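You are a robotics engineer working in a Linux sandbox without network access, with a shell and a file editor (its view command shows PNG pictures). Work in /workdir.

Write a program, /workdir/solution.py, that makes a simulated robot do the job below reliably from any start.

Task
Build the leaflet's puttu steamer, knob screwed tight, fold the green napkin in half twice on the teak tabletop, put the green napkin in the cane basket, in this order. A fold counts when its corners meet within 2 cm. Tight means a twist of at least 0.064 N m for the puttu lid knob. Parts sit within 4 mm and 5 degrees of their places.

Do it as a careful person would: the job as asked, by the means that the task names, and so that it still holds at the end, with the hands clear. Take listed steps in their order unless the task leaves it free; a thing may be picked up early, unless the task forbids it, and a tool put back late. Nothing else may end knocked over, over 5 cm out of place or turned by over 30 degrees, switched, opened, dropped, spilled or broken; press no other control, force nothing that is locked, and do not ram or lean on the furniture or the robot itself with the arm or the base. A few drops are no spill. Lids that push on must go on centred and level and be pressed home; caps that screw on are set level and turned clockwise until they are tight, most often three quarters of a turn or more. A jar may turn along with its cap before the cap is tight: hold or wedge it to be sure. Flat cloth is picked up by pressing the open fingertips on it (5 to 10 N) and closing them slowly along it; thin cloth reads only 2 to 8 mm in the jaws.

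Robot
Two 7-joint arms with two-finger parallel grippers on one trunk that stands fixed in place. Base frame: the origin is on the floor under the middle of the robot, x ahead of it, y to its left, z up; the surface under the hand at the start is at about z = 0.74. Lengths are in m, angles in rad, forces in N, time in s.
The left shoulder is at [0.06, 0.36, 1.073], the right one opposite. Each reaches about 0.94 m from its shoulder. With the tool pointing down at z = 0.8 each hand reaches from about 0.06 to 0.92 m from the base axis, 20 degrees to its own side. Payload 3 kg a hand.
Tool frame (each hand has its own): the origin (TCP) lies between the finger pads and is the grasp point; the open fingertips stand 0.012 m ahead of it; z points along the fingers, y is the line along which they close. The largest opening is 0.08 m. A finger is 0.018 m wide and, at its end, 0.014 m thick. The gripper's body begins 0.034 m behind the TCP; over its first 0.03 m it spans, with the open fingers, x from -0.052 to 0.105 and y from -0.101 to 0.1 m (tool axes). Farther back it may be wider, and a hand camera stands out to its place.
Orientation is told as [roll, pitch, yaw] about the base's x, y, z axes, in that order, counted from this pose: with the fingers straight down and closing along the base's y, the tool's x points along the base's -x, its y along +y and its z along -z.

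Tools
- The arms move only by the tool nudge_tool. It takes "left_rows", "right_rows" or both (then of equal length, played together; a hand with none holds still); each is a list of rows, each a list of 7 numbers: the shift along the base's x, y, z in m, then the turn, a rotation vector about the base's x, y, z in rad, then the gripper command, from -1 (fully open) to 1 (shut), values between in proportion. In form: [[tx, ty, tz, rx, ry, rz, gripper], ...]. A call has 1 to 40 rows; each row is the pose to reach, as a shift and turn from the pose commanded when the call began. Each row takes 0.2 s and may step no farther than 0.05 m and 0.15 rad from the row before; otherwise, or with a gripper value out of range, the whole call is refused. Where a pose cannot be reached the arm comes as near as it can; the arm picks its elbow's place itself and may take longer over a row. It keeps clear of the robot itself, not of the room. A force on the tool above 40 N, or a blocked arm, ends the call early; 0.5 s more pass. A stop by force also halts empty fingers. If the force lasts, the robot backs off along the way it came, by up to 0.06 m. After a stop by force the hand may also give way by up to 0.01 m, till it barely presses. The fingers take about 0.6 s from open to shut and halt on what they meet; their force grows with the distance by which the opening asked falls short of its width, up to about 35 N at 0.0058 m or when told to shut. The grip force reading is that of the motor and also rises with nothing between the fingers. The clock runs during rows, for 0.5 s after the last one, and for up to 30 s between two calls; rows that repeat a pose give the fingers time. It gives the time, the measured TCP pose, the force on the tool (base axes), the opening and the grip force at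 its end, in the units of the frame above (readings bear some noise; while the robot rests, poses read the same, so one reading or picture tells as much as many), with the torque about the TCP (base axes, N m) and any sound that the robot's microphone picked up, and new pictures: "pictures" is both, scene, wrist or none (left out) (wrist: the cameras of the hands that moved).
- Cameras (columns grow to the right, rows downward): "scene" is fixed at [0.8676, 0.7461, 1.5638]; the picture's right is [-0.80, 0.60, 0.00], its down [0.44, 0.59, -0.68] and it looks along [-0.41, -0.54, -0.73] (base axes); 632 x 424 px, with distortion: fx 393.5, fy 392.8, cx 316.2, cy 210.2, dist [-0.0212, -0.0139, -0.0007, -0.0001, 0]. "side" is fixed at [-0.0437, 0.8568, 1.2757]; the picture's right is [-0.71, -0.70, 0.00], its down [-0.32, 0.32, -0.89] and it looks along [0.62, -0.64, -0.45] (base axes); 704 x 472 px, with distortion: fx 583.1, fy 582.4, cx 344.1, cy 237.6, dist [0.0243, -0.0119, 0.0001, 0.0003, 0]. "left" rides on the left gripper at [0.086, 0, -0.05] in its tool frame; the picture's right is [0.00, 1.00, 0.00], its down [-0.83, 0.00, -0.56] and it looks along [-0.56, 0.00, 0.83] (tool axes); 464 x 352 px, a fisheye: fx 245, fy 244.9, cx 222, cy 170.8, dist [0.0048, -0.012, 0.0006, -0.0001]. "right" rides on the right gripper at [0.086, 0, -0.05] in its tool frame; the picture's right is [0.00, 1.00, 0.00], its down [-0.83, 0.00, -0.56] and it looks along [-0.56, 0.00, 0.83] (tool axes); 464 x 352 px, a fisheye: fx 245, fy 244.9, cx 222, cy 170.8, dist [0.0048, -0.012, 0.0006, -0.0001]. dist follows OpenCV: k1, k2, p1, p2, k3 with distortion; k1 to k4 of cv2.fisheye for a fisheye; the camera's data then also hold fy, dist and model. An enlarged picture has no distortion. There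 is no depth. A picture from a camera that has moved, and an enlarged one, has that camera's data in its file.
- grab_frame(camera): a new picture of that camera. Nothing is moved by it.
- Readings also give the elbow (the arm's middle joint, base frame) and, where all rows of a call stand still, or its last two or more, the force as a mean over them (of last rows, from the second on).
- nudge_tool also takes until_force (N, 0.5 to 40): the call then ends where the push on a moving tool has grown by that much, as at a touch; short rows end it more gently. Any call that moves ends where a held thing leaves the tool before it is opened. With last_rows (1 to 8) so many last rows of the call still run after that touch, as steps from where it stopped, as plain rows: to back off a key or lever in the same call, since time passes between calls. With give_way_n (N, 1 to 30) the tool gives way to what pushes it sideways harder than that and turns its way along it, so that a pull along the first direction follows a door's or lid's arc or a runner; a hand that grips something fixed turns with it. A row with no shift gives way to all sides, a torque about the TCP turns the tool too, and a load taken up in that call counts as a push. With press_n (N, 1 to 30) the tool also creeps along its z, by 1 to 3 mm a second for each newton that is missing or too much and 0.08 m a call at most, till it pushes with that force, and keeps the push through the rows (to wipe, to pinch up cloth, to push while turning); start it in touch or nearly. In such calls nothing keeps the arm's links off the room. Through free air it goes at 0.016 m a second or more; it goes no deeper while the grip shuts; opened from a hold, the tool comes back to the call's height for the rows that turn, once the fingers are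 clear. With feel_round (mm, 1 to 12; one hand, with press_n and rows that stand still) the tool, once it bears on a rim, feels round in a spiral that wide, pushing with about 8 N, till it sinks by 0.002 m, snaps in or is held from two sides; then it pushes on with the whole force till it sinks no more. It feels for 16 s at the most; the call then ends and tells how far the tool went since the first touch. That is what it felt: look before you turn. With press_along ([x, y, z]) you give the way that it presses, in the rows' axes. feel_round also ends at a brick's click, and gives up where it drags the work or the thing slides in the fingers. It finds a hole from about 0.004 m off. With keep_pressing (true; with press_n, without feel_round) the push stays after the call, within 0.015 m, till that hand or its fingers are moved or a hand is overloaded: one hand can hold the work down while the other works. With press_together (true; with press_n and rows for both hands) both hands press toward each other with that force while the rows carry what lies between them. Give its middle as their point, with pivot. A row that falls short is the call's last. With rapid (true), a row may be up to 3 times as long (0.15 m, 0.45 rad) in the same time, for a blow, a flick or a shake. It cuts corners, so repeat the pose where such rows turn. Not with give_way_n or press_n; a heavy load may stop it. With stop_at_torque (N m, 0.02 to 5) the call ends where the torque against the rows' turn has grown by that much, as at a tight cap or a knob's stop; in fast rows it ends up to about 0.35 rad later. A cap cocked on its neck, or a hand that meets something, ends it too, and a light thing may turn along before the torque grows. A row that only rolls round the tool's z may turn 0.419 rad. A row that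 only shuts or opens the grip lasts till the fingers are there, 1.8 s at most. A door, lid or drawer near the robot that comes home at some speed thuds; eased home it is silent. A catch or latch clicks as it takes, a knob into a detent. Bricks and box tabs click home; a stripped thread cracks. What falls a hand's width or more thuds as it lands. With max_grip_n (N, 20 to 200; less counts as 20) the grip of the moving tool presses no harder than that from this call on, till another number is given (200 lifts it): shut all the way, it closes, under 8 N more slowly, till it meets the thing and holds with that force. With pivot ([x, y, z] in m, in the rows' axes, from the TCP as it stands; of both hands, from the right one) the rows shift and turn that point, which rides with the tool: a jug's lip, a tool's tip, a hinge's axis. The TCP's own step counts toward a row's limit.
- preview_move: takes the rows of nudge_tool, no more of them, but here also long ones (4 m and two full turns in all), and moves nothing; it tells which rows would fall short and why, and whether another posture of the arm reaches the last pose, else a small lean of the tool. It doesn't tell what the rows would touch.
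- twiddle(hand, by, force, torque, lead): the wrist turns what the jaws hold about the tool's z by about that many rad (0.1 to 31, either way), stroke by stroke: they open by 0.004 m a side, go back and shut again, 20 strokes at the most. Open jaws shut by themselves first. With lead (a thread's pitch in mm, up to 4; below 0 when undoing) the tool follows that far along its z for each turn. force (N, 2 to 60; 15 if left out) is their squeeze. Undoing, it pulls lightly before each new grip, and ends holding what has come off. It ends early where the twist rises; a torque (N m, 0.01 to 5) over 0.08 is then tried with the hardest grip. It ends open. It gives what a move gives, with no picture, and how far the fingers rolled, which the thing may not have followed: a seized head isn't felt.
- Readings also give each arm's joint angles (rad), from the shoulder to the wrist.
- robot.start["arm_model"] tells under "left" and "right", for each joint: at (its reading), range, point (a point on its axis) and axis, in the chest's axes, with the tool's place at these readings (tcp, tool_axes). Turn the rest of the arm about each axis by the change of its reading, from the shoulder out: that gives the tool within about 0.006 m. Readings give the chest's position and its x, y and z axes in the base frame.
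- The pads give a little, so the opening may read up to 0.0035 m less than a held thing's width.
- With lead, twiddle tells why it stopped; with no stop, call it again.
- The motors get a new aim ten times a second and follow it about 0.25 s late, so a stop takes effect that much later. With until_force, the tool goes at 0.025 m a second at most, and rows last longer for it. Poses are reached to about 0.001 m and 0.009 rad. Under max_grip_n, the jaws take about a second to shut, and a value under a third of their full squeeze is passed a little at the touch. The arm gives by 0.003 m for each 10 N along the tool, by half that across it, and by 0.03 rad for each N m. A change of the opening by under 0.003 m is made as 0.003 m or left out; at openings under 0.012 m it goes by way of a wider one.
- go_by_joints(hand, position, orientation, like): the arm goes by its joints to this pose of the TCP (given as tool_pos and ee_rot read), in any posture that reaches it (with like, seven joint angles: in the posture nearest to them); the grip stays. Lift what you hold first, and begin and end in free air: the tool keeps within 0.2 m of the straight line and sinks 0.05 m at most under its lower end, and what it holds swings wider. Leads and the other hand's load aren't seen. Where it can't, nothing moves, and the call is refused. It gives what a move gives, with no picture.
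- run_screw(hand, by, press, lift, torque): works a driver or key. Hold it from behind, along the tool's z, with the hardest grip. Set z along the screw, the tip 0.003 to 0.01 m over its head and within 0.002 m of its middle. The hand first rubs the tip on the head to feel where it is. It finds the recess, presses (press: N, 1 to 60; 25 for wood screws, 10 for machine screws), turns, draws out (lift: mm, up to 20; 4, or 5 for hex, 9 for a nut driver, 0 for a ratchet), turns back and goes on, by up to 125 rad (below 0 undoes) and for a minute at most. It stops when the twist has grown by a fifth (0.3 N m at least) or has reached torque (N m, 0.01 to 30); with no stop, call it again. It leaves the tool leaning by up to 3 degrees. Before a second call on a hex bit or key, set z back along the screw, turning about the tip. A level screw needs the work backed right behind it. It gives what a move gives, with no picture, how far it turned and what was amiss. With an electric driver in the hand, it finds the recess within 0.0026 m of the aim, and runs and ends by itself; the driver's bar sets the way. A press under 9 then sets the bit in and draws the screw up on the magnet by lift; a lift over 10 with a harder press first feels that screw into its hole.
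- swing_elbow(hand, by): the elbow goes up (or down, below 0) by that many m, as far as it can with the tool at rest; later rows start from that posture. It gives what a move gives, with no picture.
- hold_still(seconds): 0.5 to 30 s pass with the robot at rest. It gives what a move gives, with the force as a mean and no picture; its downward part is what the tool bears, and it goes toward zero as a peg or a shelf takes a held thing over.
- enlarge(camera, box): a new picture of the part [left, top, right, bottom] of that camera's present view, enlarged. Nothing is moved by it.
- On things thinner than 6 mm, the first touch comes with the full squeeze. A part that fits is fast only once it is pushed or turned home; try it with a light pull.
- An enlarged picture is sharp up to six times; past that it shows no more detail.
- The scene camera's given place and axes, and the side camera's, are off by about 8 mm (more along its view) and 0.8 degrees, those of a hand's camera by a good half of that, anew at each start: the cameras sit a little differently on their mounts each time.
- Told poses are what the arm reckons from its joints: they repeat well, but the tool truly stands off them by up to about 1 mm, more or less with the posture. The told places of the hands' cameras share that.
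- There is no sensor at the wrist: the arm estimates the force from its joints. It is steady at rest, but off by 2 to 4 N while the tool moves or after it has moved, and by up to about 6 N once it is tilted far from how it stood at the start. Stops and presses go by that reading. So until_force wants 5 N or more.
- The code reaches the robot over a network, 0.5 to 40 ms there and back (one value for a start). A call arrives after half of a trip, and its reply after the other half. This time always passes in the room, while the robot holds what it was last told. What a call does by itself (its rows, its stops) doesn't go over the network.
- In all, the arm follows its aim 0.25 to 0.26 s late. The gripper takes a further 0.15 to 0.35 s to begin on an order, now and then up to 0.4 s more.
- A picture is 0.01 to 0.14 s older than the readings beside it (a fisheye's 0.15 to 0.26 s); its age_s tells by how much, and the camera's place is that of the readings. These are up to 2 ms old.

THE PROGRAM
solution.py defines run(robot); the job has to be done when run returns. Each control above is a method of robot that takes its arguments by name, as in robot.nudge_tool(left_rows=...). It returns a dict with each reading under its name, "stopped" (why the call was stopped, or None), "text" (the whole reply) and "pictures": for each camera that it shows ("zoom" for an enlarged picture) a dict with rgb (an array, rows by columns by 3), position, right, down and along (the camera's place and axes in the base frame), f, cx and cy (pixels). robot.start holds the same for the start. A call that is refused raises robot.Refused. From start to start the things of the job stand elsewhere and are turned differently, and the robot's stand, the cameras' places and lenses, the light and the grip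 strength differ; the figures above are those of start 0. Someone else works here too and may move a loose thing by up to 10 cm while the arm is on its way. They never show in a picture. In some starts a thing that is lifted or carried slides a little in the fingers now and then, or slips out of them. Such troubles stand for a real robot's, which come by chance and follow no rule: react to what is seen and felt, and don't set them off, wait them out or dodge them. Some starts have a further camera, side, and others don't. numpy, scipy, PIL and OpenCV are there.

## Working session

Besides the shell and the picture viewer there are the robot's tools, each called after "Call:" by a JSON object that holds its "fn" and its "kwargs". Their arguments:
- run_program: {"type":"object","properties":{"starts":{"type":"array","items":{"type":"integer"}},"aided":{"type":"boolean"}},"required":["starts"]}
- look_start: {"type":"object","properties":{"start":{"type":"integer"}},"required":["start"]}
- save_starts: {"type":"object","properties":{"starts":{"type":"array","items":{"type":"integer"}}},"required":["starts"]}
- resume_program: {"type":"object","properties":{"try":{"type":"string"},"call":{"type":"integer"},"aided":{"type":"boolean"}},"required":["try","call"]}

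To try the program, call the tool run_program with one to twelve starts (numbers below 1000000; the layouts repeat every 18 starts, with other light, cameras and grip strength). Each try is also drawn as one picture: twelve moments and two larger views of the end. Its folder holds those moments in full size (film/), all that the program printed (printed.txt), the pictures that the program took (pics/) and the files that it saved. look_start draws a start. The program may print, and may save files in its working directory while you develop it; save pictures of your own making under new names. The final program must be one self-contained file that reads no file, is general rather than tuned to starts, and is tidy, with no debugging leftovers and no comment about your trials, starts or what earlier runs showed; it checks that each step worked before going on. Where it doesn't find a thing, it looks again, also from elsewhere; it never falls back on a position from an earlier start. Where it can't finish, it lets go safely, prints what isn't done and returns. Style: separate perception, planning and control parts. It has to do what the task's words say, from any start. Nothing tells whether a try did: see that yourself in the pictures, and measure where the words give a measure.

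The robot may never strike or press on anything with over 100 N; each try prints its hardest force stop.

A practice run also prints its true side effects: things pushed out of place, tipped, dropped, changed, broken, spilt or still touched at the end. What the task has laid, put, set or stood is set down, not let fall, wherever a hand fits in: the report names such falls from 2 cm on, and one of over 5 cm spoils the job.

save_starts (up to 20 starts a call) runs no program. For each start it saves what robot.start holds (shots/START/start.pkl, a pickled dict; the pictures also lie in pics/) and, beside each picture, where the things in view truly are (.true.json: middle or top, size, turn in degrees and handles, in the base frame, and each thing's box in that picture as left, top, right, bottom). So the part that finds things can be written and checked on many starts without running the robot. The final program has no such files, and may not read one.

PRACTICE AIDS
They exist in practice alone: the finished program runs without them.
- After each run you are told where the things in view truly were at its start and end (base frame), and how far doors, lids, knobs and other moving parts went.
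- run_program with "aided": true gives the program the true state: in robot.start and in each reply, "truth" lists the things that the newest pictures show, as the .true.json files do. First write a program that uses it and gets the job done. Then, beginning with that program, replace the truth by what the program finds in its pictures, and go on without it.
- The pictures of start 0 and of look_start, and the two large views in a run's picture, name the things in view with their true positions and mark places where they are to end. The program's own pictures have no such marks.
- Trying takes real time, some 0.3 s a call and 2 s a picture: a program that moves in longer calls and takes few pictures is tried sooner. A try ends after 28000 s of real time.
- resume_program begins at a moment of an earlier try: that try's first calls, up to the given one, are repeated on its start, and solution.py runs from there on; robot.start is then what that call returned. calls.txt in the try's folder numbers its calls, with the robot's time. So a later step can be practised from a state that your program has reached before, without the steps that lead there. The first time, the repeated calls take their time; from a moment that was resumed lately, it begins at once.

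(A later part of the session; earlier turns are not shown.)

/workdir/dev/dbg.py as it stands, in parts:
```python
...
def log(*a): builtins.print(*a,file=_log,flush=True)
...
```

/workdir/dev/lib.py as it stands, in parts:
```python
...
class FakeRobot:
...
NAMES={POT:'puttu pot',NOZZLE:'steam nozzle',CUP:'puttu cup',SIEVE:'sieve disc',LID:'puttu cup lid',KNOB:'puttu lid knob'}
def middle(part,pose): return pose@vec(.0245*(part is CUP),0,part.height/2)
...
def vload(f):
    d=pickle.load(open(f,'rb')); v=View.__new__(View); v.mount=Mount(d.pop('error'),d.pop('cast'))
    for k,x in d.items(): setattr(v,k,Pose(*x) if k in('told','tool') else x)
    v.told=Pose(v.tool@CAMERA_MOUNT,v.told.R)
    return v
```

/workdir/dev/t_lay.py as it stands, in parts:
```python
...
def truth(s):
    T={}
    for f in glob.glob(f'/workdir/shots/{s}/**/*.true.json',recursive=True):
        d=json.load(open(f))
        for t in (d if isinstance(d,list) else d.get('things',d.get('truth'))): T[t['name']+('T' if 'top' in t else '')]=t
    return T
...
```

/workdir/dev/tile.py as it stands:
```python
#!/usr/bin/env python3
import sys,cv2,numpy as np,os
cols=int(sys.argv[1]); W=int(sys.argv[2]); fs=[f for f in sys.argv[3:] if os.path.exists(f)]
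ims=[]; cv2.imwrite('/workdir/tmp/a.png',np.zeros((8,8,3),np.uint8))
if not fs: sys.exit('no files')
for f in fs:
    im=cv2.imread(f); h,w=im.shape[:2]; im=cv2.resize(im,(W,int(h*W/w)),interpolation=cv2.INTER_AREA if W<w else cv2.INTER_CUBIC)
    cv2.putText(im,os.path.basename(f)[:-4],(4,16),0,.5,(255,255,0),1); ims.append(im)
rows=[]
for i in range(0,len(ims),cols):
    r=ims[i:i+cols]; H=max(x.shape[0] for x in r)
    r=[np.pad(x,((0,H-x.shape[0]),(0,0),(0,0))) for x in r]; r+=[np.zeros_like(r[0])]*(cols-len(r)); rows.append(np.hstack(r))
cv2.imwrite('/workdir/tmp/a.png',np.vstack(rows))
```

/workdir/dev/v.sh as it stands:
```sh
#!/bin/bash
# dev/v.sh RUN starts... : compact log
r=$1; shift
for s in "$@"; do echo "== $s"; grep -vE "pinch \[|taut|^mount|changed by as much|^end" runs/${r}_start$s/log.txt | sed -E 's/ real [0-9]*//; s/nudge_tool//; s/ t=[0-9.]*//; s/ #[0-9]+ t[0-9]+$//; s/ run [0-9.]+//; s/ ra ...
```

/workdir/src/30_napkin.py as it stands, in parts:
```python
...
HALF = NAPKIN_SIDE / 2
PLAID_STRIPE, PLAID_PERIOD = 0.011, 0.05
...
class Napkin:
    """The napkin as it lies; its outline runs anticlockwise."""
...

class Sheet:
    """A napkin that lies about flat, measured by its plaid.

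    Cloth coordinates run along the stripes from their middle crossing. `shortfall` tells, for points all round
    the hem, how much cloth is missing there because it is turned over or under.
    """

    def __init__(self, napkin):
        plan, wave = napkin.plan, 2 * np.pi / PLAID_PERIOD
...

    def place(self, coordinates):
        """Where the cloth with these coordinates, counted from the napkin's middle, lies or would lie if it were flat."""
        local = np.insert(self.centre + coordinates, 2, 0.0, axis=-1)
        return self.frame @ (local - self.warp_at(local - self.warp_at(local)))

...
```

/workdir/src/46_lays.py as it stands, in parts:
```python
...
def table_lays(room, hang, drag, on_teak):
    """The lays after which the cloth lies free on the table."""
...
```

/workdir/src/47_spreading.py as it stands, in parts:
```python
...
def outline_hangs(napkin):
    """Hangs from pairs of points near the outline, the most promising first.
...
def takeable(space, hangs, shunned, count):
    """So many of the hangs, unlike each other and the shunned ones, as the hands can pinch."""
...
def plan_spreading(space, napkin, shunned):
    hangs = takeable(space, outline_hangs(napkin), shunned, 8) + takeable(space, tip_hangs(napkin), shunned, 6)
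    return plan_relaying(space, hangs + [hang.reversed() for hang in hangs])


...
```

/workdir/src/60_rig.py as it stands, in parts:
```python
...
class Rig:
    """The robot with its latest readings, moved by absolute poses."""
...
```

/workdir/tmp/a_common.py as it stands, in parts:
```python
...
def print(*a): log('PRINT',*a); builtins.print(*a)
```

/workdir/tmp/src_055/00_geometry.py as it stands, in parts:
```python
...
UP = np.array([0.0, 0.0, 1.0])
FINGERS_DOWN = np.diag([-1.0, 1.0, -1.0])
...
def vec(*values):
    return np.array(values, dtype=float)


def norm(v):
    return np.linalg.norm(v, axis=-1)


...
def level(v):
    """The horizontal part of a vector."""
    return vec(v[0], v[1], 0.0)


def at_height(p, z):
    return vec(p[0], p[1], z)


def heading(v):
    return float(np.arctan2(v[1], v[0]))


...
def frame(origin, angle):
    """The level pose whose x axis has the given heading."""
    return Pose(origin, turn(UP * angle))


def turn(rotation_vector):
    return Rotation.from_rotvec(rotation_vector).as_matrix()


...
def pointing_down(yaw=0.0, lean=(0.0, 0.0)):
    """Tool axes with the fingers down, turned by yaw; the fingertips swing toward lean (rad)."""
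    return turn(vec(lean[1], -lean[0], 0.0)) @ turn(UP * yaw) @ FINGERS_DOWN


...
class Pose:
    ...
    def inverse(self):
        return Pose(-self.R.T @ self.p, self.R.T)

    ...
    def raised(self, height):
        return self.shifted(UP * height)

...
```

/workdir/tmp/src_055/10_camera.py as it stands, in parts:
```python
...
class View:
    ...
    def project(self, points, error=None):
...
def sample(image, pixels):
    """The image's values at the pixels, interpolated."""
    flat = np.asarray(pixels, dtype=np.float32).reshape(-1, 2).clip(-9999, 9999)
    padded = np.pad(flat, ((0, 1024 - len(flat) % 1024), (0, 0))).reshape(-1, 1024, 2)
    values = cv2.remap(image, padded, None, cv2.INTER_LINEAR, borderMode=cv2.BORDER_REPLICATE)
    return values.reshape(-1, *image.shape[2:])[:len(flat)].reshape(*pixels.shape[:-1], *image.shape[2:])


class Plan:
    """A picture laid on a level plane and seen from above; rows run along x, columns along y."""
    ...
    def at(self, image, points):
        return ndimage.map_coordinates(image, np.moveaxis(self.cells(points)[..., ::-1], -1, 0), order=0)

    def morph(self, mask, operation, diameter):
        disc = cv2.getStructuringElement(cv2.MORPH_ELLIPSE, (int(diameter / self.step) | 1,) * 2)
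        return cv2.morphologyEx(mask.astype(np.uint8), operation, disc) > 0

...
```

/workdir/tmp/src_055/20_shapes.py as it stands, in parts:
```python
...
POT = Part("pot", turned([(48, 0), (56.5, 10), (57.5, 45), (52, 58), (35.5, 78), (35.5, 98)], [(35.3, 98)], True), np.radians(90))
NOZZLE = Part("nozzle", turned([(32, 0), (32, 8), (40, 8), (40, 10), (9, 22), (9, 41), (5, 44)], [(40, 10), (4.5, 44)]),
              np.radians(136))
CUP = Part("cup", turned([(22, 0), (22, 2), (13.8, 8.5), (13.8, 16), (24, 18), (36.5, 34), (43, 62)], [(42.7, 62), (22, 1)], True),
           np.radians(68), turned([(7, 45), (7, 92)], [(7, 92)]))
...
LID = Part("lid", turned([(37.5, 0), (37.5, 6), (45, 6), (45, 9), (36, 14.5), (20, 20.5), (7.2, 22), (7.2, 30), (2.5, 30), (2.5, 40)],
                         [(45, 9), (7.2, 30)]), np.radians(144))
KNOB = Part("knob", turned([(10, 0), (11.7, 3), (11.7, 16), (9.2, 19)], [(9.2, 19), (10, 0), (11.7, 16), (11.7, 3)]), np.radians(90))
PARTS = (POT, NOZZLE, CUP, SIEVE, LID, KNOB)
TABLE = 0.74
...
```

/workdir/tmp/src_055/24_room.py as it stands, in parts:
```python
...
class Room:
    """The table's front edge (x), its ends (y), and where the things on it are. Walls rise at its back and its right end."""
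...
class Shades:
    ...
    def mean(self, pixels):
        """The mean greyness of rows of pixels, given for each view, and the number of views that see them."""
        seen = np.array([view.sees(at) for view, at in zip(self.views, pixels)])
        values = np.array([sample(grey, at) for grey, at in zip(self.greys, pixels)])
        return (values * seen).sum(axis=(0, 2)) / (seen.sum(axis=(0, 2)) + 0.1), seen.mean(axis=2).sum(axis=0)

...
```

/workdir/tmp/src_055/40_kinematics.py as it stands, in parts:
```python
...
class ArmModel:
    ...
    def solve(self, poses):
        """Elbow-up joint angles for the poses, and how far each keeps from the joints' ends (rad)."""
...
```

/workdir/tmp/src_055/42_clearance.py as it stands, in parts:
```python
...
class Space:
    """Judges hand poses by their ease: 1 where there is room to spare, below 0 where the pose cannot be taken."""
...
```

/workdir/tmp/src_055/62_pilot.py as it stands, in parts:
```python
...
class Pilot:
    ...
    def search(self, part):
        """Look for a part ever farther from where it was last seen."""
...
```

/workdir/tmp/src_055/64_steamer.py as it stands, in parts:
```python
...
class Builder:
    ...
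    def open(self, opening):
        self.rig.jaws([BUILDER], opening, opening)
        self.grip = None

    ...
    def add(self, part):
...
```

Call:
{"fn": "run_program", "kwargs": {"starts": [1]}}

```text
start 1: the program ran to its end; ended at 129 s after 108 calls; force stops 9, the hardest at 40 N; side effects: none; picture: runs/058_start1/film.png
truly, at the start (base frame, m): puttu pot middle [0.554, 0.429, 0.799], turned -33.0 degrees; steam nozzle middle [0.418, 0.459, 0.772], turned 89.0 degrees; sieve disc middle [0.722, 0.517, 0.761], turned 92.0 degrees; puttu cup lid middle [0.609, 0.65, 0.77], turned -153.0 degrees; puttu cup middle [0.465, 0.613, 0.781], turned 179.0 degrees; puttu lid knob middle [0.409, 0.549, 0.759], turned 89.0 degrees; green napkin middle [0.589, 0.264, 0.764], its own corners [[0.602, 0.25, 0.742], [0.609, 0.36, 0.741], [0.546, 0.336, 0.743], [0.598, 0.119, 0.747]], 18% lying open; teak tabletop top [0.735, 0.203, 0.74], turned -90.0 degrees; cane basket top [0.511, -0.165, 0.745], turned -77.0 degrees; yellow prep board middle [0.544, 0.537, 0.745], turned -91.0 degrees; cane basket middle [0.511, -0.165, 0.757], turned -77.0 degrees
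truly, at the end (base frame, m): puttu pot middle [0.554, 0.429, 0.799], turned -33.0 degrees; steam nozzle middle [0.418, 0.459, 0.772], turned 89.0 degrees; sieve disc middle [0.722, 0.517, 0.761], turned 92.0 degrees; puttu cup lid middle [0.609, 0.65, 0.77], turned -153.0 degrees; puttu cup middle [0.465, 0.613, 0.781], turned 179.0 degrees; puttu lid knob middle [0.409, 0.549, 0.759], turned 89.0 degrees; green napkin middle [0.589, 0.264, 0.764], its own corners [[0.602, 0.25, 0.742], [0.609, 0.36, 0.741], [0.546, 0.336, 0.743], [0.598, 0.119, 0.747]], 18% lying open; teak tabletop top [0.735, 0.203, 0.74], turned -90.0 degrees; cane basket top [0.511, -0.165, 0.745], turned -77.0 degrees; cane basket middle [0.511, -0.165, 0.757], turned -77.0 degrees; yellow prep board middle [0.544, 0.537, 0.745], turned -91.0 degrees; olive ring middle [0.625, 0.063, 0.435], turned 90.0 degrees; tomato slice middle [0.615, 0.343, 0.435], turned 90.0 degrees; olive ring middle [0.613, 0.013, 0.435], turned 90.0 degrees
```

```bash
cd /workdir; cut -c1-100 runs/058_start1/log.txt
```

```text
far dir 0 F0 5.5 F [5.7 2.8 6.5] w 0.0 dz -0.4 
far dir 0.3 F0 7.8 F [4.3 1.9 5.5] w 0.0 dz -0.8 
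  #18 t=20.6 nudge_tool stopped in row 9 (left hand): the force on the tool passed its limit at 40 N
4N 0 F0 6.7 F [-1.5  2.3  3. ] w 0.0 dz -0.6 stopped in row 9 (
4N 0.3 F0 3.6 F [-2.7  1.6  0.2] w 0.0 dz -0.3 
  #30 t=35.0 nudge_tool stopped in row 16 (left hand): the force on the tool passed its limit at 40 
slow2 0 F0 6.8 F [-0.9  3.5  3.8] w 0.0 dz -0.8 stopped in row 16 
  #37 t=43.9 nudge_tool stopped in row 15 (left hand): the force on the tool passed its limit at 40 
slow2 0.3 F0 9.1 F [1.5 2.2 3.5] w 0.0078 dz -0.4 stopped in row 15 
  #43 t=53.7 nudge_tool stopped in row 23 (left hand): the force on the tool passed its limit at 40 
slow3 0 F0 6.9 F [0.4 1.1 3.2] w 0.0 dz -0.7 stopped in row 23 
  #50 t=60.9 nudge_tool stopped in row 9 (left hand): the force on the tool passed its limit at 40 N
slow3 0.3 F0 6.9 F [-1.3  1.8  3. ] w 0.0352 dz -0.1 stopped in row 9 (
nolast 0 F0 5.9 F [-2.1  2.1  6.6] w 0.0 dz -0.6 
  #61 t=72.7 nudge_tool stopped in row 3 (left hand): the force on the tool passed its limit at 40 N
nolast 0.3 F0 10.5 F [-0.5  2.7  0.2] w 0.0462 dz 0.1 stopped in row 3 (
  #67 t=78.6 nudge_tool stopped in row 4 (left hand): the force on the tool passed its limit at 40 N
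lift1 0 F0 7.5 F [0.4 2.8 0. ] w 0.0344 dz -0.2 stopped in row 4 (
lift1 0.3 F0 7.3 F [-1.2  0.9  3.4] w 0.0 dz -0.5 
  #78 t=90.5 nudge_tool stopped in row 3 (left hand): the force on the tool passed its limit at 40 N
lift2 0 F0 7.5 F [0.7 2.2 1.5] w 0.0385 dz -0.4 stopped in row 3 (
lift2 0.3 F0 9.4 F [-0.9  2.  -0.5] w 0.0 dz 0.9 
  #89 t=103.5 nudge_tool stopped in row 9 (left hand): the force on the tool passed its limit at 40 
unpinned 0 F0 5.3 F [-0.7  0.   1.6] w 0.0 dz -1.0 stopped in row 9 (
unpinned 0.3 F0 7.2 F [0.2 1.7 6.3] w 0.0 dz -0.5 
slow2 nolast 0 F0 6.6 F [-1.   2.8  4.7] w 0.0 dz -0.6 
slow2 nolast 0.3 F0 7.5 F [-1.4  1.4  4.3] w 0.0 dz -0.7 
end t 128.8 real 150
```

```bash
cd /workdir; dev/v.sh 056 182 188 191 | cut -c1-110 | head -32; python3 dev/tile.py 6 300 runs/056_start182/n0[1-4].png runs/056_start188/n0[1-4].png runs/056_start191/n0[1-4].png
```

```text
== 182

n01 0.19 f0 0 [240,152]  | one 0.000 -42>-38 [477,-110] r | #46 OOR is stretched
n02 0.35 f0 0 [437,160]  | one 0.000 121>-38 [477,-110] r | #67 OOR is stretched
n03 0.44 f0 0 [415,213]  | one 0.000 133>-38 [477,-110] r | #90 OOR is stretched
n04 0.60 f0 0 [443,250]  | one 0.000 139>-38 [477,-110] r | #112 OOR is stretched
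n05 0.52 f0 0 [452,208]  | one 0.000 137>-38 [477,-110] r | #133 OOR is stretched
n06 0.63 f0 0 [431,265]  | oneP 0.000 164>7 [443,65] l
n07 0.60 f0 0 [450,254]  | one 0.000 105>-38 [477,-110] r | #170 OOR is stretched
n08 0.42 f0 0 [376,201]  | one 0.000 93>-38 [477,-110] r | #192 OOR is stretched
n09 0.38 f0 0 [466,156]  | one 0.000 136>-38 [477,-110] r | #216 OOR is stretched
n10 0.38 f0 0 [401,176]  | oneP 0.000 170>7 [443,65] l
n11 0.32 f0 0 [404,159]  | one 0.000 -83>-38 [477,-110] r | #251 OOR is stretched
n12 0.41 f0 0 [346,199]  | one 0.000 134>-38 [477,-110] r | #272 OOR is stretched
n13 0.43 f0 0 [386,200] 

== 188

n01 0.21 f0 0 [263,159]  | oneP 0.000 -84>7 [473,158] l | #44 OOR is stretched
n02 0.65 f0 0 [352,346]  | hem 0.152 148>135 [237,369]
n03 0.62 f0 0 [371,262]  | oneP 0.000 169>7 [473,158] l | #83 OOR is stretched
n04 0.52 f0 0 [393,238]  | one 0.000 -167>75 [364,454] l
n05 0.54 f0 0 [448,215]  | oneP 0.000 -94>7 [473,158] l | #116 OOR is stretched
n06 0.56 f0 0 [444,249]  | oneP 0.000 153>7 [473,158] l | #136 OOR is stretched
n07 0.49 f0 0 [449,207]  | hem 0.131 145>158 [140,195]
n08 0.58 f0 0 [373,251]  | oneP 0.000 -6>7 [473,158] l | #176 OOR is stretched
n09 0.54 f0 0 [455,224]  | one 0.000 -161>75 [364,454] l
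n10 0.59 f0 0 [436,255]  | hem 0.148 -170>135 [222,349]
n11 0.54 f0 0 [353,235]  | hem 0.127 -125>165 [163,174]
n12 0.66 f0 0 [357,281]  | one 0.000 -168>75 [364,454] l
n13 0.38 f0 0 [438,183] 
```

View /workdir/tmp/a.png

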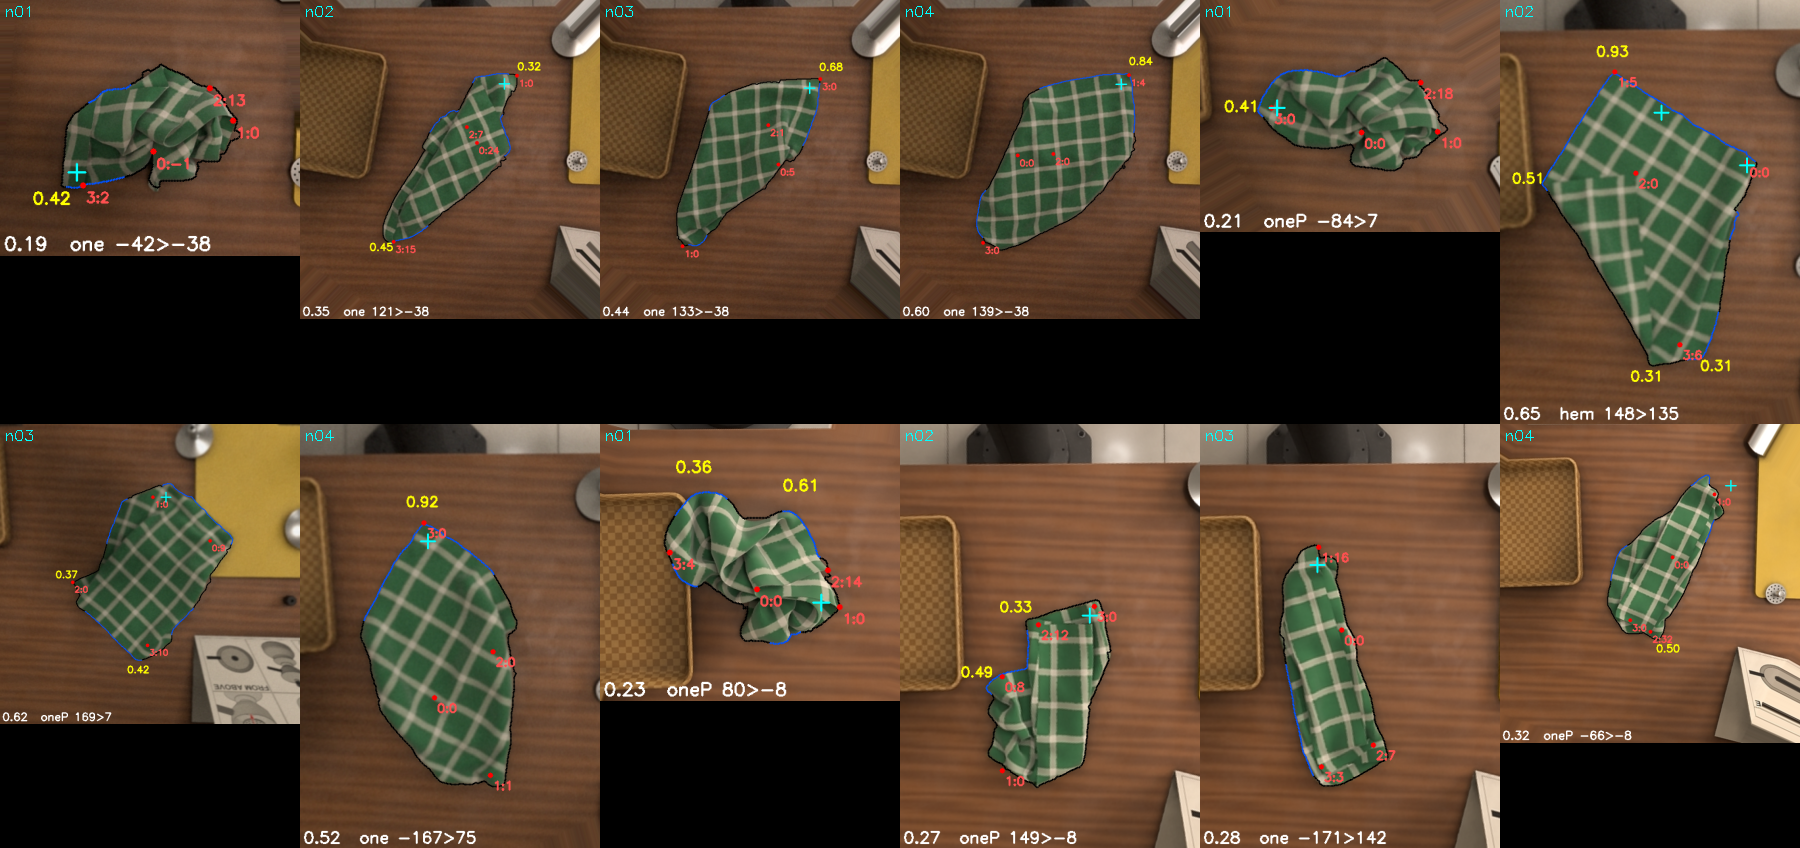

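```bash
cd /workdir; cat dev/t_chain2.py; grep -n "def building_site" -A14 src/*.py; cat > dev/off.py <<'E'
exec(open('/workdir/dev/lib.py').read())
mm=lambda x:np.round(1000*np.asarray(x)).astype(int).tolist()
def tpose(T,S):
    t=T[NAMES[S]]; R=turn(UP*np.radians(t['yaw'])); return Pose(np.array(t['centre'])-R@[.0245 if S is CUP else 0,0,S.height/2],R)
_rigs={}
def world(f,parts=False):
    """space (steamer built), napkin, view from a kept view"""
    v=vload(f); T=v.truth; s=int(f.split('start')[1].split('/')[0])%18
    rig=_rigs.setdefault(s,None) or Rig(FakeRobot(s)); _rigs[s]=rig
    R=Room(); t=T['teak tabletopT']['top']; R.front=t[0]-.39; R.ends=(t[1]-.7775,t[1]+.7775)
    fp=lambda n,off: frame(at_height(T[n]['centre'],TABLE),np.radians(T[n]['yaw']+off))
    R.board=fp('yellow prep board',90); R.basket=fp('cane basket',90); R.leaflet=fp('puttu steamer leaflet',90)@frame(vec(-.0965,0,0),0)
    pot=tpose(T,POT); R.parts={S:tpose(T,S) for S in PARTS} if parts else {POT:pot,NOZZLE:pot.raised(.091),CUP:pot.raised(.117),LID:pot.raised(.173),KNOB:pot.raised(.203)}
    c=np.array(T['green napkin']['own_corners']); m=np.array(T['green napkin']['centre'])
    N=Napkin(Plan(v,m-.33,m+.33,TABLE+.002),R.front)
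    return Space(rig.arms,R),N,v
D=lambda q:round(np.degrees(heading(q.R[:,0])))
def show(C,S):
    if C is None: return 'NONE'
    H=C.hang; return '%s%s%s span %.3f sl %.2f %d>%d %s'%('hem' if H.is_hem else 'one' if not H.span else 'two','P'*C.lay.plough,'F'*H.flipped,H.span,H.slack,D(H.edge),D(C.lay.end),mm(C.lay.end.p[:2]-[S.room.front,0]))
E
cat > tmp/t1.py <<'E'
exec(open('/workdir/dev/off.py').read())
for f in ['182/n01','182/n03','182/n04','188/n01','188/n02','188/n04','191/n01','191/n02','191/n03']:
    for parts in (1,0):
        t=time.time(); S,N,v=world('/workdir/runs/056_start%s.vw'%f,parts)
        H=outline_hangs(N); K=takeable(S,H,[],8)
        print(f,parts,'X0 %.3f'%S.room.front,len(H),len(K),[len(table_lays(S.room,h,.03,False)) for h in K[:2]],show(plan_spreading(S,N,[]),S),'%.0fs'%(time.time()-t),flush=True)
E
python3 tmp/t1.py
```

```text
exec(open('/workdir/dev/t_chain.py').read().split("def one(k)")[0])
ISheet.gaps=property(lambda s:np.full((4,6),.004)+np.array([0,s.faults[0]*.02,0,0])[:,None])
ISheet.shortfall=lambda s,c:np.zeros(np.shape(c)[:-1])+.003
def nap(end,l,w):
    N=INap(end,l,w); N.middle=N.outline.mean(0); return N
def one(k):
    T=RO[k]; R=room_of(T); arms=Rig(FakeRobot(0)).arms
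    R.parts={POT:Pose(at_height(R.board.p+vec(.0,.25,0),TABLE),np.eye(3))}; S=Space(arms,R)
    lane=(R.basket.p[1]+R.board.p[1])/2; out=['%2d %.3f'%(k,R.front)]
    h=hang_between(vec(R.front+.12,lane-.125,0),vec(R.front+.12,lane+.125,0),HEM_HANG_LENGTH,NAPKIN_SIDE)
    C=plan_relaying(S,[h.reversed()],True); out.append(show('hem',C,R))
    if C is None: return ' '.join(out)
    sh=ISheet(C.lay.end@frame(vec(.013-HALF,0,0),0)); t=time.time(); F=plan_first_fold(S,sh,.011,C.lay.end); out+=[show('| f1',F,R)+' %.0fs'%(time.time()-t)]
    if F:
        F2=plan_second_fold(S,nap(F.lay.end,HALF-.002,NAPKIN_SIDE),F.lay.end,[]); out.append(show('| f2',F2,R)+(' %s rk%.2f dr%.2f'%(F2.hang.splays,F2.hang.rake,F2.lay.run) if F2 else ''))
        if F2:
            St=plan_stowing(S,nap(along(F2.fold,-.02),HALF,HALF-.002),[F.lay.end,F2.fold]); out.append(show('| st',St,R)+(' %s %d'%(St.hang.splays,len(St.sides)) if St else ''))
    sh.faults=np.array([1,1,0,0]); C2=plan_smoothing(S,sh,[replace(C.hang,edge=C.lay.end)]); out.append('\n         '+show('sm',C2,R)+(' flip%d'%C2.hang.flipped if C2 else ''))
    ps=[plan_stroke(S,sh.place(np.array([q*.13,q*.19])),'left') for q in SQUARE]; out.append('strokes '+''.join(p[0][0] if p else '-' for p in ps))
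    out.append('brush %s'%[int(has_way_ahead(S,[p[-1] for p in C.descent(C.hang.span).values()],C.lay.end.R[:,0],*c)) for c in ((.04,.04),(.024,.04),(.024,.02))])
    return ' '.join(out)
if __name__=='__main__':
    import multiprocessing as mp
    for r in mp.Pool(2).imap(one,[int(a) for a in sys.argv[1:]] or sorted(RO)): print(r,flush=True)
src/44_grasps.py:130:def building_site(space):
src/44_grasps.py-131-    """A spot for the steamer that leaves room to take each part and, later, to fold the napkin."""
src/44_grasps.py-132-    spots, merit, apart = level_spots(space, POT)
src/44_grasps.py-133-    return spots[np.argmax(merit + 3 * (spots[:, 1] - space.room.board.p[1]).clip(None, 0.2) + apart)]
src/44_grasps.py-134-
src/44_grasps.py-135-
src/44_grasps.py-136-def free_spots(space, part, near):
src/44_grasps.py-137-    """A few good spots for the part, well apart from each other."""
src/44_grasps.py-138-    spots, merit, _ = level_spots(space, part)
src/44_grasps.py-139-    chosen = []
src/44_grasps.py-140-    for spot in spots[np.argsort(norm(spots - near) - merit)]:
src/44_grasps.py-141-        if len(chosen) < 3 and all(norm(spot - earlier) > 0.06 for earlier in chosen):
src/44_grasps.py-142-            chosen.append(spot)
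src/44_grasps.py-143-    return chosen
src/44_grasps.py-144-
182/n01 1 X0 0.345 521 8 [0, 0] one span 0.000 sl 0.00 -42>-30 [462, -86] 5s
182/n01 0 X0 0.345 521 8 [1397, 1406] two span 0.175 sl 0.24 17>-53 [337, 27] 3s
182/n03 1 X0 0.345 1865 8 [0, 0] one span 0.000 sl 0.00 -29>-30 [462, -86] 4s
182/n03 0 X0 0.345 1865 8 [1408, 1404] twoP span 0.349 sl 0.07 51>0 [373, 179] 3s
182/n04 1 X0 0.345 2205 8 [0, 0] one span 0.000 sl 0.00 -46>-30 [462, -86] 5s
182/n04 0 X0 0.345 2205 8 [1406, 1406] two span 0.336 sl 0.08 -123>172 [69, 121] 3s
188/n01 1 X0 0.345 607 8 [0, 0] oneP span 0.000 sl 0.00 -84>0 [460, 113] 5s
188/n01 0 X0 0.345 607 8 [3081, 3081] twoP span 0.192 sl 0.23 -24>0 [373, 153] 2s
188/n02 1 X0 0.345 2437 8 [1, 0] oneP span 0.000 sl 0.00 39>0 [460, 113] 4s
188/n02 0 X0 0.345 2437 8 [3024, 3014] hem span 0.200 sl 0.04 148>172 [69, 155] 4s
188/n04 1 X0 0.345 1940 8 [0, 1] oneP span 0.000 sl 0.00 36>0 [460, 113] 5s
188/n04 0 X0 0.345 1940 8 [3041, 3343] two span 0.266 sl 0.15 101>150 [165, 277] 8s
191/n01 1 X0 0.345 761 8 [0, 0] oneP span 0.000 sl 0.00 80>-8 [458, 118] 7s
191/n01 0 X0 0.345 761 8 [1442, 1438] two span 0.168 sl 0.25 -174>180 [52, 245] 5s
191/n02 1 X0 0.345 967 8 [0, 0] oneP span 0.000 sl 0.00 149>-8 [458, 118] 6s
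191/n02 0 X0 0.345 967 8 [1445, 1439] two span 0.153 sl 0.27 -137>180 [52, 245] 5s
191/n03 1 X0 0.345 1101 8 [0, 0] one span 0.000 sl 0.00 -169>142 [173, 253] 6s
191/n03 0 X0 0.345 1101 8 [1456, 1456] twoP span 0.292 sl 0.13 -87>0 [373, 225] 4s
```

```bash
cd /workdir; cat > tmp/t2.py <<'E'
import re,glob,numpy as np
R=[]
for f in sorted(glob.glob('/workdir/runs/05[356]_start*/log.txt')):
    for l in open(f):
        if l.startswith('LOOK') and 'sheet' in l:
            for k,s,d,z in re.findall(r'(\d):s(\d+)/d(\d+)/z(-?\d+)',l): R.append((int(s),int(d),int(z),int(k)))
R=np.array(R); print(len(R))
for s in range(0,22):
    r=R[R[:,0]==s]; print(s,len(r),' '.join('%d/%d'%(a[1],a[2]) for a in sorted(r.tolist(),key=lambda a:a[1]))[:170])
E
python3 tmp/t2.py; dev/v.sh 056 180 184 186 189 193 194 187| cut -c1-175 | grep -E "^==|:s" 
```

```text
316
0 1 9/4
1 2 1/1 8/19
2 8 2/9 3/3 4/12 5/10 5/12 7/6 7/13 7/13
3 18 1/0 2/1 2/0 2/0 2/2 2/0 3/5 3/5 4/7 4/0 4/8 4/8 5/8 5/4 5/4 6/8 6/12 8/13
4 30 1/0 2/0 2/0 2/0 2/0 2/3 3/0 3/0 3/0 3/0 3/1 3/0 3/3 3/2 4/0 4/4 4/0 5/10 5/4 5/5 5/0 5/5 6/6 7/11 7/7 7/10 8/8 8/9 8/6 13/19
5 36 1/0 2/3 2/0 2/0 2/0 3/1 3/1 3/0 3/4 3/5 3/0 4/0 4/1 4/0 4/4 4/0 4/4 5/5 5/3 5/-5 5/0 5/0 5/6 5/3 5/0 5/4 6/0 6/7 6/2 6/0 6/3 6/7 6/4 7/11 7/10 35/17
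6 24 2/0 2/0 3/1 3/0 3/0 3/0 3/0 4/0 4/0 4/0 5/0 5/0 5/0 5/0 5/0 6/6 6/1 6/0 6/0 6/6 8/6 8/3 9/6 15/0
7 14 3/0 5/0 5/0 6/5 6/0 6/0 7/0 7/0 8/5 10/4 10/6 10/13 12/12 13/11
8 14 4/2 6/2 7/1 7/5 7/0 8/0 8/11 8/3 9/2 11/3 11/12 13/13 15/12 26/7
9 13 4/3 6/0 6/0 7/0 8/0 8/7 9/0 9/2 10/7 11/0 12/7 13/8 14/7
10 13 8/0 8/0 9/0 9/0 9/0 9/3 10/6 10/2 11/2 13/0 14/13 15/1 16/11
11 14 8/0 10/4 10/0 10/0 10/0 10/2 10/0 11/0 11/0 12/14 12/14 13/0 16/17 21/20
12 6 9/0 10/0 12/3 13/0 15/7 17/10
13 10 12/0 12/0 13/0 13/0 14/0 15/0 16/0 17/2 21/11 34/0
14 7 13/0 15/0 16/6 17/0 21/11 23/10 28/2
15 4 19/1 19/0 24/23 25/0
16 7 13/1 19/2 20/4 21/2 24/0 30/12 31/0
17 3 17/0 19/0 33/33
18 5 25/0 26/2 32/0 35/15 39/11
19 6 20/0 21/1 27/0 27/0 31/0 45/22
20 2 27/0 35/16
21 4 24/0 24/3 32/2 41/28
== 180
n03 0.89 f0 1 [354,352] 0:s15/d19/z0 1:s6/d5/z0 2:s4/d5/z10 3:s6/d6/z0 hems [2,2,14,5] | STROKE rllll
n04 0.91 f0 1 [354,354] 0:s9/d9/z0 1:s3/d4/z0 2:s2/d2/z9 3:s6/d5/z0 hems [2,3,6,14] | fold 0.313 79>75 [286,109] | #124 OOR is stretched | #126 OOR is stretched
== 184
n03 0.94 f0 1 [362,361] 0:s7/d10/z6 1:s5/d4/z0 2:s5/d4/z4 3:s16/d19/z2 hems [12,2,2,5] | STROKE llll
n04 0.91 f0 1 [359,353] 0:s6/d9/z6 1:s4/d4/z0 2:s5/d5/z3 3:s19/d20/z0 hems [10,2,1,17] | hemPF 0.252 -5>-15 [397,27] rake -0.25 | #110 40Nr | brush 0.059
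n05 0.97 f0 1 [366,360] 0:s4/d5/z4 1:s3/d8/z13 2:s4/d5/z5 3:s12/d17/z10 hems [2,2,2,3] | STROKE llll
n06 0.97 f0 1 [361,361] 0:s3/d5/z4 1:s2/d5/z10 2:s4/d4/z4 3:s7/d8/z5 hems [2,2,2,3] | fold 0.321 76>75 [271,127] | #157 40Nl | #159 40Nl | #161 40Nl
== 186
n05 0.82 f0 1 [353,337] 0:s22/d48/z13 1:s10/d13/z0 2:s1/d1/z1 3:s34/d48/z15 hems [20,1,3,43] | STROKE rrlllll--
n07 0.83 f0 1 [358,340] 0:s42/d54/z9 1:s5/d4/z0 2:s11/d21/z20 3:s34/d49/z17 hems [16,2,13,44] | STROKE rlllllll
n08 0.86 f0 1 [358,339] 0:s48/d62/z5 1:s5/d5/z0 2:s1/d8/z19 3:s30/d46/z14 hems [16,1,8,43] | hemF 0.255 -13>-15 [457,-9] rake -0.25 | brush 0.011 open 0.024
n09 0.96 f0 1 [360,356] 0:s10/d8/z0 1:s4/d8/z9 2:s6/d6/z0 3:s22/d36/z0 hems [12,3,3,3] | STROKE r-ll
n10 0.95 f0 1 [360,357] 0:s9/d7/z0 1:s3/d6/z12 2:s5/d6/z0 3:s28/d51/z0 hems [9,1,3,8] | hemF 0.254 -18>-15 [457,-9] rake -0.25 | brush 0.011 open 0.024
n11 0.96 f0 1 [360,358] 0:s8/d15/z12 1:s4/d5/z0 2:s4/d5/z5 3:s24/d42/z25 hems [6,2,2,4] | STROKE r-ll
n12 0.96 f0 1 [360,357] 0:s7/d13/z11 1:s4/d4/z0 2:s3/d5/z4 3:s4/d13/z19 hems [6,2,3,4] | fold 0.320 76>68 [311,68] | #349 OOR is stretched
== 189
n03 0.89 f0 1 [357,350] 0:s9/d9/z2 1:s67/d105/z0 2:s3/d2/z0 3:s50/d83/z0 hems [1,19,16,13] | STROKE llll
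n04 0.86 f0 1 [356,342] 0:s10/d9/z3 1:s65/d103/z0 2:s4/d3/z0 3:s53/d88/z0 hems [2,16,15,19] | hemP 0.214 -0>0 [387,115]
n05 0.92 f0 1 [356,352] 0:s6/d5/z0 1:s14/d21/z11 2:s11/d10/z0 3:s50/d84/z0 hems [11,10,2,5] | STROKE rl
n06 0.94 f0 1 [361,355] 0:s6/d5/z0 1:s7/d10/z13 2:s11/d11/z0 3:s38/d68/z0 hems [2,11,2,4] | hemPF 0.254 3>0 [402,95] rake -0.25 | brush 0.060
n07 0.95 f0 1 [358,355] 0:s4/d7/z7 1:s13/d13/z0 2:s2/d5/z12 3:s17/d33/z33 hems [2,5,1,4] | STROKE r-ll
n08 0.95 f0 1 [358,356] 0:s4/d8/z6 1:s13/d12/z0 2:s2/d4/z12 3:s4/d6/z6 hems [2,5,2,3] | fold 0.316 176>90 [220,175]
== 193
n05 0.88 f0 1 [352,350] 0:s6/d3/z0 1:s19/d27/z0 2:s71/d136/z15 3:s25/d43/z1 hems [19,31,3,3] | STROKE ll-l
n06 0.86 f0 1 [349,348] 0:s6/d4/z0 1:s19/d27/z0 2:s53/d138/z14 3:s26/d47/z9 hems [15,27,3,3] | hemF 0.252 72>-15 [457,36] rake -0.25 | #154 stopped in row 4 (left hand): the h
n11 0.93 f0 1 [365,350] 0:s4/d7/z10 1:s27/d52/z14 2:s2/d7/z13 3:s28/d53/z5 hems [6,3,1,3] | STROKE ll
n12 0.95 f0 1 [365,354] 0:s5/d7/z10 1:s18/d39/z11 2:s2/d7/z13 3:s15/d24/z23 hems [3,2,1,3] | fold 0.318 -112>-105 [229,2]
== 194
n03 0.89 f0 1 [357,353] 0:s5/d2/z0 1:s22/d22/z0 2:s9/d8/z0 3:s4/d2/z3 hems [2,2,5,18] | STROKE lllllll
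n04 0.94 f0 1 [361,353] 0:s6/d2/z0 1:s12/d9/z0 2:s5/d3/z0 3:s4/d3/z3 hems [2,3,3,5] | fold 0.316 -84>-90 [265,155]
n11 0.88 f0 1 [364,349] 0:s3/d3/z5 1:s8/d4/z2 2:s9/d8/z7 3:s21/d24/z0 hems [13,4,20,3] | STROKE llllll
n12 0.89 f0 1 [363,347] 0:s4/d3/z2 1:s8/d6/z2 2:s21/d24/z3 3:s25/d38/z0 hems [14,1,20,3] | hemPF 0.254 69>0 [432,175] rake -0.25 | #323 OOR is stretched | brush 0.034
n13 0.94 f0 1 [358,354] 0:s5/d4/z4 1:s10/d8/z0 2:s8/d7/z0 3:s18/d35/z15 hems [6,5,2,2]
== 187
n04 0.93 f0 1 [367,351] 0:s5/d5/z4 1:s6/d3/z0 2:s14/d16/z6 3:s24/d33/z2 hems [3,3,16,3] | STROKE l-lll
n05 0.91 f0 1 [358,346] 0:s5/d6/z3 1:s6/d3/z0 2:s14/d28/z2 3:s17/d19/z0 hems [2,2,17,8] | hemF 0.250 159>158 [185,290] rake -0.25 | brush 0.012 open 0.024
n06 0.95 f0 1 [370,354] 0:s5/d6/z7 1:s11/d16/z17 2:s11/d12/z14 3:s9/d10/z7 hems [10,3,3,2] | STROKE l-ll
n07 0.96 f0 1 [370,355] 0:s5/d6/z4 1:s8/d8/z11 2:s11/d12/z14 3:s8/d8/z3 hems [9,7,2,2] | hem 0.257 -110>158 [185,290]
n08 0.92 f0 1 [359,353] 0:s9/d13/z8 1:s5/d3/z4 2:s4/d7/z11 3:s19/d21/z1 hems [1,1,20,3] | STROKE l-llll
n09 0.89 f0 1 [362,354] 0:s6/d6/z6 1:s5/d3/z5 2:s57/d64/z13 3:s17/d17/z0 hems [4,2,17,34] | thru 0.263 178>150 [180,330]
```

```bash
cd /workdir; cat > tmp/t3.py <<'E'
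exec(open('/workdir/dev/lib.py').read())
import re
for d in sorted(glob.glob('/workdir/runs/05[36]_start*')):
    s=int(d.split('start')[-1]); rig=Rig(FakeRobot(s%18)); seen=set()
    tr={m[1]:m[0] for m in re.finditer(r'^#(\d+) .*$',open(d+'/trace.txt').read(),re.M)}
    for m in re.finditer(r'#(\d+) t=\S+ \S+ (left|right) hand out of reach.*?stretched; short by (\S+) m',open(d+'/log.txt').read()):
        l=tr[m[1]]; p,r=re.search(r' %s p (\[[^]]*\]) r (\[[^]]*\])'%m[2][0],l).groups()
        pose=Pose(np.array(eval(p)),Rotation.from_euler('xyz',eval(r)).as_matrix()@FINGERS_DOWN); A=rig.arms[m[2]]; q,mg=A.solve([pose])
        key=round(norm(level(pose.p-A.shoulder)),3)
        if key not in seen: print(s,m[1],m[2][0],m[3],l.split()[4][:22],'dist',key,'z',pose.p[2],'q4 %.2f mg %.3f'%(q[0][3],mg[0]))
        seen.add(key)
for dist in (.74,.76,.77,.78,.79,.8): q,mg=A.solve([Pose(at_height(A.shoulder+vec(dist,0,0),.754),pointing_down(1.5))]); print(dist,q[0][3],mg)
E
python3 tmp/t3.py; cat src/00_geometry.py | sed -n 1,127p | grep -E "^def |^class |^    def |^[A-Z]" | tr '\n' ';' | cut -c1-2500
```

```text
162 123 r 0.003 work_jaws<smooth_out<c dist 0.798 z 0.7536 q4 0.53 mg -0.010
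162 125 r 0.029 follow<lift_off<carry_ dist 0.807 z 0.8298 q4 0.51 mg -0.021
166 56 l 0.003 work_jaws<smooth_out<c dist 0.791 z 0.7542 q4 0.54 mg -0.007
166 58 l 0.02 follow<lift_off<carry_ dist 0.798 z 0.8641 q4 0.52 mg -0.014
166 151 r 0.008 follow<lift_off<carry_ dist 0.803 z 0.8756 q4 0.53 mg -0.012
167 84 l 0.005 work_jaws<smooth_out<c dist 0.776 z 0.7548 q4 0.52 mg -0.013
167 86 l 0.02 follow<lift_off<carry_ dist 0.784 z 0.8395 q4 0.49 mg -0.031
167 151 r 0.004 work_jaws<smooth_out<c dist 0.817 z 0.7538 q4 0.49 mg -0.031
169 159 r 0.004 work_jaws<smooth_out<c dist 0.816 z 0.7551 q4 0.54 mg -0.003
173 126 l 0.01 follow<lift_off<carry_ dist 0.813 z 0.8726 q4 0.51 mg -0.021
177 91 r 0.004 work_jaws<smooth_out<c dist 0.795 z 0.7525 q4 0.48 mg -0.033
180 124 r 0.006 work_jaws<smooth_out<c dist 0.799 z 0.7544 q4 0.51 mg -0.019
180 126 r 0.021 follow<lift_off<carry_ dist 0.808 z 0.8397 q4 0.52 mg -0.016
180 247 l 0.004 work_jaws<smooth_out<c dist 0.792 z 0.7632 q4 0.57 mg 0.009
182 46 r 0.006 work_jaws<smooth_out<c dist 0.796 z 0.7535 q4 0.58 mg 0.017
182 67 r 0.005 work_jaws<smooth_out<c dist 0.797 z 0.7534 q4 0.52 mg -0.017
182 170 r 0.006 work_jaws<smooth_out<c dist 0.798 z 0.7541 q4 0.56 mg 0.003
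186 349 r 0.028 follow<lift_off<carry_ dist 0.806 z 0.8318 q4 0.48 mg -0.036
187 65 l 0.004 work_jaws<smooth_out<c dist 0.788 z 0.7545 q4 0.49 mg -0.031
188 44 l 0.006 work_jaws<smooth_out<c dist 0.796 z 0.7537 q4 0.49 mg -0.029
188 116 l 0.004 work_jaws<smooth_out<c dist 0.795 z 0.7545 q4 0.52 mg -0.015
188 136 l 0.007 work_jaws<smooth_out<c dist 0.797 z 0.7537 q4 0.53 mg -0.011
191 44 l 0.006 work_jaws<smooth_out<c dist 0.796 z 0.7554 q4 0.55 mg -0.001
191 112 l 0.006 work_jaws<smooth_out<c dist 0.795 z 0.7549 q4 0.54 mg -0.005
194 46 r 0.005 work_jaws<smooth_out<c dist 0.796 z 0.7536 q4 0.48 mg -0.034
194 323 r 0.01 follow<brush_out<brush dist 0.84 z 0.7666 q4 0.49 mg -0.028
0.74 1.2775044147384398 [0.3638]
0.76 1.1231545576173902 [0.2866]
0.77 1.0310125901816838 [0.2405]
0.78 0.9210759738302526 [0.1855]
0.79 0.7748370053585909 [0.1124]
0.8 0.4668714422989685 [-0.0416]
The file has three parts: perception (pictures to places), planning (places to;HANDS = ("left", "right");UP = np.array([0.0, 0.0, 1.0]);FINGERS_DOWN = np.diag([-1.0, 1.0, -1.0]);FULL_OPENING = 0.08;FINGERTIP = 0.012;class StepFailed(Exception):;def other(hand):;def vec(*values):;def norm(v):;def unit(v):;def level(v):;def at_height(p, z):;def heading(v):;def toward(angle):;def wrap(angle):;def angle_between(a, b):;def frame(origin, angle):;def turn(rotation_vector):;def turn_vector(matrix):;def turn_onto(a, b):;def pointing_down(yaw=0.0, lean=(0.0, 0.0)):;class Pose:;    def __matmul__(self, local):;    def inverse(self):;    def shifted(self, shift):;    def raised(self, height):;    def nudged(self, change):;    def blend(self, goal, share):;    def axis(self):;
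```

```bash
cd /workdir; cp -r src tmp/src_056; python3 - <<'E'
import re
p='src/30_napkin.py'; s=open(p).read()
a=s.index('class Sheet:')
s=s[:a]+'''class Plaid:
    """The stripes on the napkin's upper face. Cloth coordinates run along them from a crossing near the middle."""

    def __init__(self, napkin):
        plan, wave = napkin.plan, 2 * np.pi / PLAID_PERIOD
        points, weights = plan.grid[napkin.mask][::11], napkin.stripes[napkin.mask][::11]
        angles = np.radians(np.arange(180))
        strength = np.abs((weights - weights.mean()) @ np.exp(1j * wave * points[:, :2] @ [np.cos(angles), np.sin(angles)]))
        self.napkin, self.frame = napkin, frame(napkin.middle, angles[np.argmax(strength[:90] + strength[90:])])
        self.steps = np.arange(-0.23, 0.23, 0.002)
        local = np.dstack([*np.meshgrid(self.steps, self.steps, indexing="ij"), np.zeros((len(self.steps),) * 2)])
        stripes = plan.at((napkin.stripes - 0.3).clip(0) * plan.morph(napkin.mask, cv2.MORPH_ERODE, 0.013), self.frame @ local)
        self.warp = np.zeros_like(local)
        for axis, along in enumerate(((1, 9), (9, 1))):
            phases = ndimage.gaussian_filter(ndimage.grey_opening(stripes, along) * np.exp(-1j * wave * local[..., axis]), 8, truncate=8)
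            self.warp[..., axis] = (np.angle(phases.sum()) + np.angle(phases / phases.sum())) / wave

    def warp_at(self, local):
        cells = np.clip(np.round((local[..., :2] - self.steps[0]) / 0.002).astype(int), 0, len(self.steps) - 1)
        return self.warp[cells[..., 0], cells[..., 1]]

    def coordinates(self, points):
        local = self.frame.inverse() @ points
        return (local + self.warp_at(local))[..., :2]

    @functools.cached_property
    def breaks(self):
        """A mask of the plan that shows where the pattern is broken, as by a flap that lies on top."""
        napkin, plan = self.napkin, self.napkin.plan
        local = self.frame.inverse() @ plan.grid
        warp = np.dstack([cv2.GaussianBlur(self.warp_at(local)[..., axis] * napkin.mask, (0, 0), 25) for axis in (0, 1)])
        coordinates = local[..., :2] + warp / (cv2.GaussianBlur(napkin.mask * 1.0, (0, 0), 25)[..., None] + 1e-9)
        off_stripe = np.abs((coordinates + PLAID_PERIOD / 2) % PLAID_PERIOD - PLAID_PERIOD / 2).min(axis=2)
        wrong = np.where(napkin.stripes > 0.5, off_stripe > 0.009, (off_stripe < 0.002) & (napkin.stripes < 0.3))
        return plan.morph(wrong & plan.morph(napkin.mask, cv2.MORPH_ERODE, 0.011), cv2.MORPH_OPEN, 0.003)


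class Sheet(Plaid):
    """A napkin that lies about flat, measured by its plaid.

    `shortfall` tells, for points all round the hem, how much cloth is missing there because it is turned over or under.
    """

    def __init__(self, napkin):
        super().__init__(napkin)
        outline, middles = self.coordinates(napkin.outline), []
        for axis in (0, 1):
            reaches = vec(*(np.percentile(way * outline[way * outline[:, axis] > np.abs(outline[:, 1 - axis]), axis], 80) for way in (1, -1)))
            middles.append(min((-0.005, 0.005), key=lambda shift: np.sqrt(np.abs(reaches - (HALF + shift, HALF - shift))).sum()))
        self.centre = np.array(middles)
        self.seen = cKDTree(outline - self.centre)

'''+s[s.index('    def place(self, coordinates):'):]
open(p,'w').write(s)
E
cat > tmp/t4.py <<'E'
exec(open('/workdir/dev/off.py').read())
ims=[]
for f in sys.argv[1:]:
    r,s,n=f.split(':'); S,N,v=world(f'/workdir/runs/{r}_start{s}/n{int(n):02d}.vw'); P=Plaid(N); B=P.breaks
    im=sample(v.rgb,v.project(N.plan.grid))[:,:,::-1].copy(); im[B]=(0,0,255)
    c=np.array(v.truth['green napkin']['own_corners'])
    for q in c: cv2.circle(im,tuple(np.round(N.plan.cells(q)).astype(int)),3,(255,255,0),-1)
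    k=140 if N.share<.35 else 230; m=np.round(N.plan.cells(N.middle)).astype(int); im=cv2.resize(im[m[1]-k:m[1]+k,m[0]-k:m[0]+k],(300,300))
    cv2.putText(im,'%s %.1f%%'%(f,100*B.sum()/N.mask.sum()),(3,15),0,.5,(255,255,255),1); ims.append(im)
ims+=[np.zeros_like(ims[0])]*(-len(ims)%6); cv2.imwrite('/workdir/tmp/a.png',np.vstack([np.hstack(ims[i:i+6]) for i in range(0,len(ims),6)]))
E
python3 tmp/t4.py 056:180:6 056:183:9 056:184:9 056:186:14 056:189:11 056:194:7 056:194:10 056:181:9 056:184:7 056:186:13 056:193:13 056:194:5 056:193:5 056:189:3 056:189:5 056:181:5 056:187:4 056:184:3
```

```text
(no output)
```

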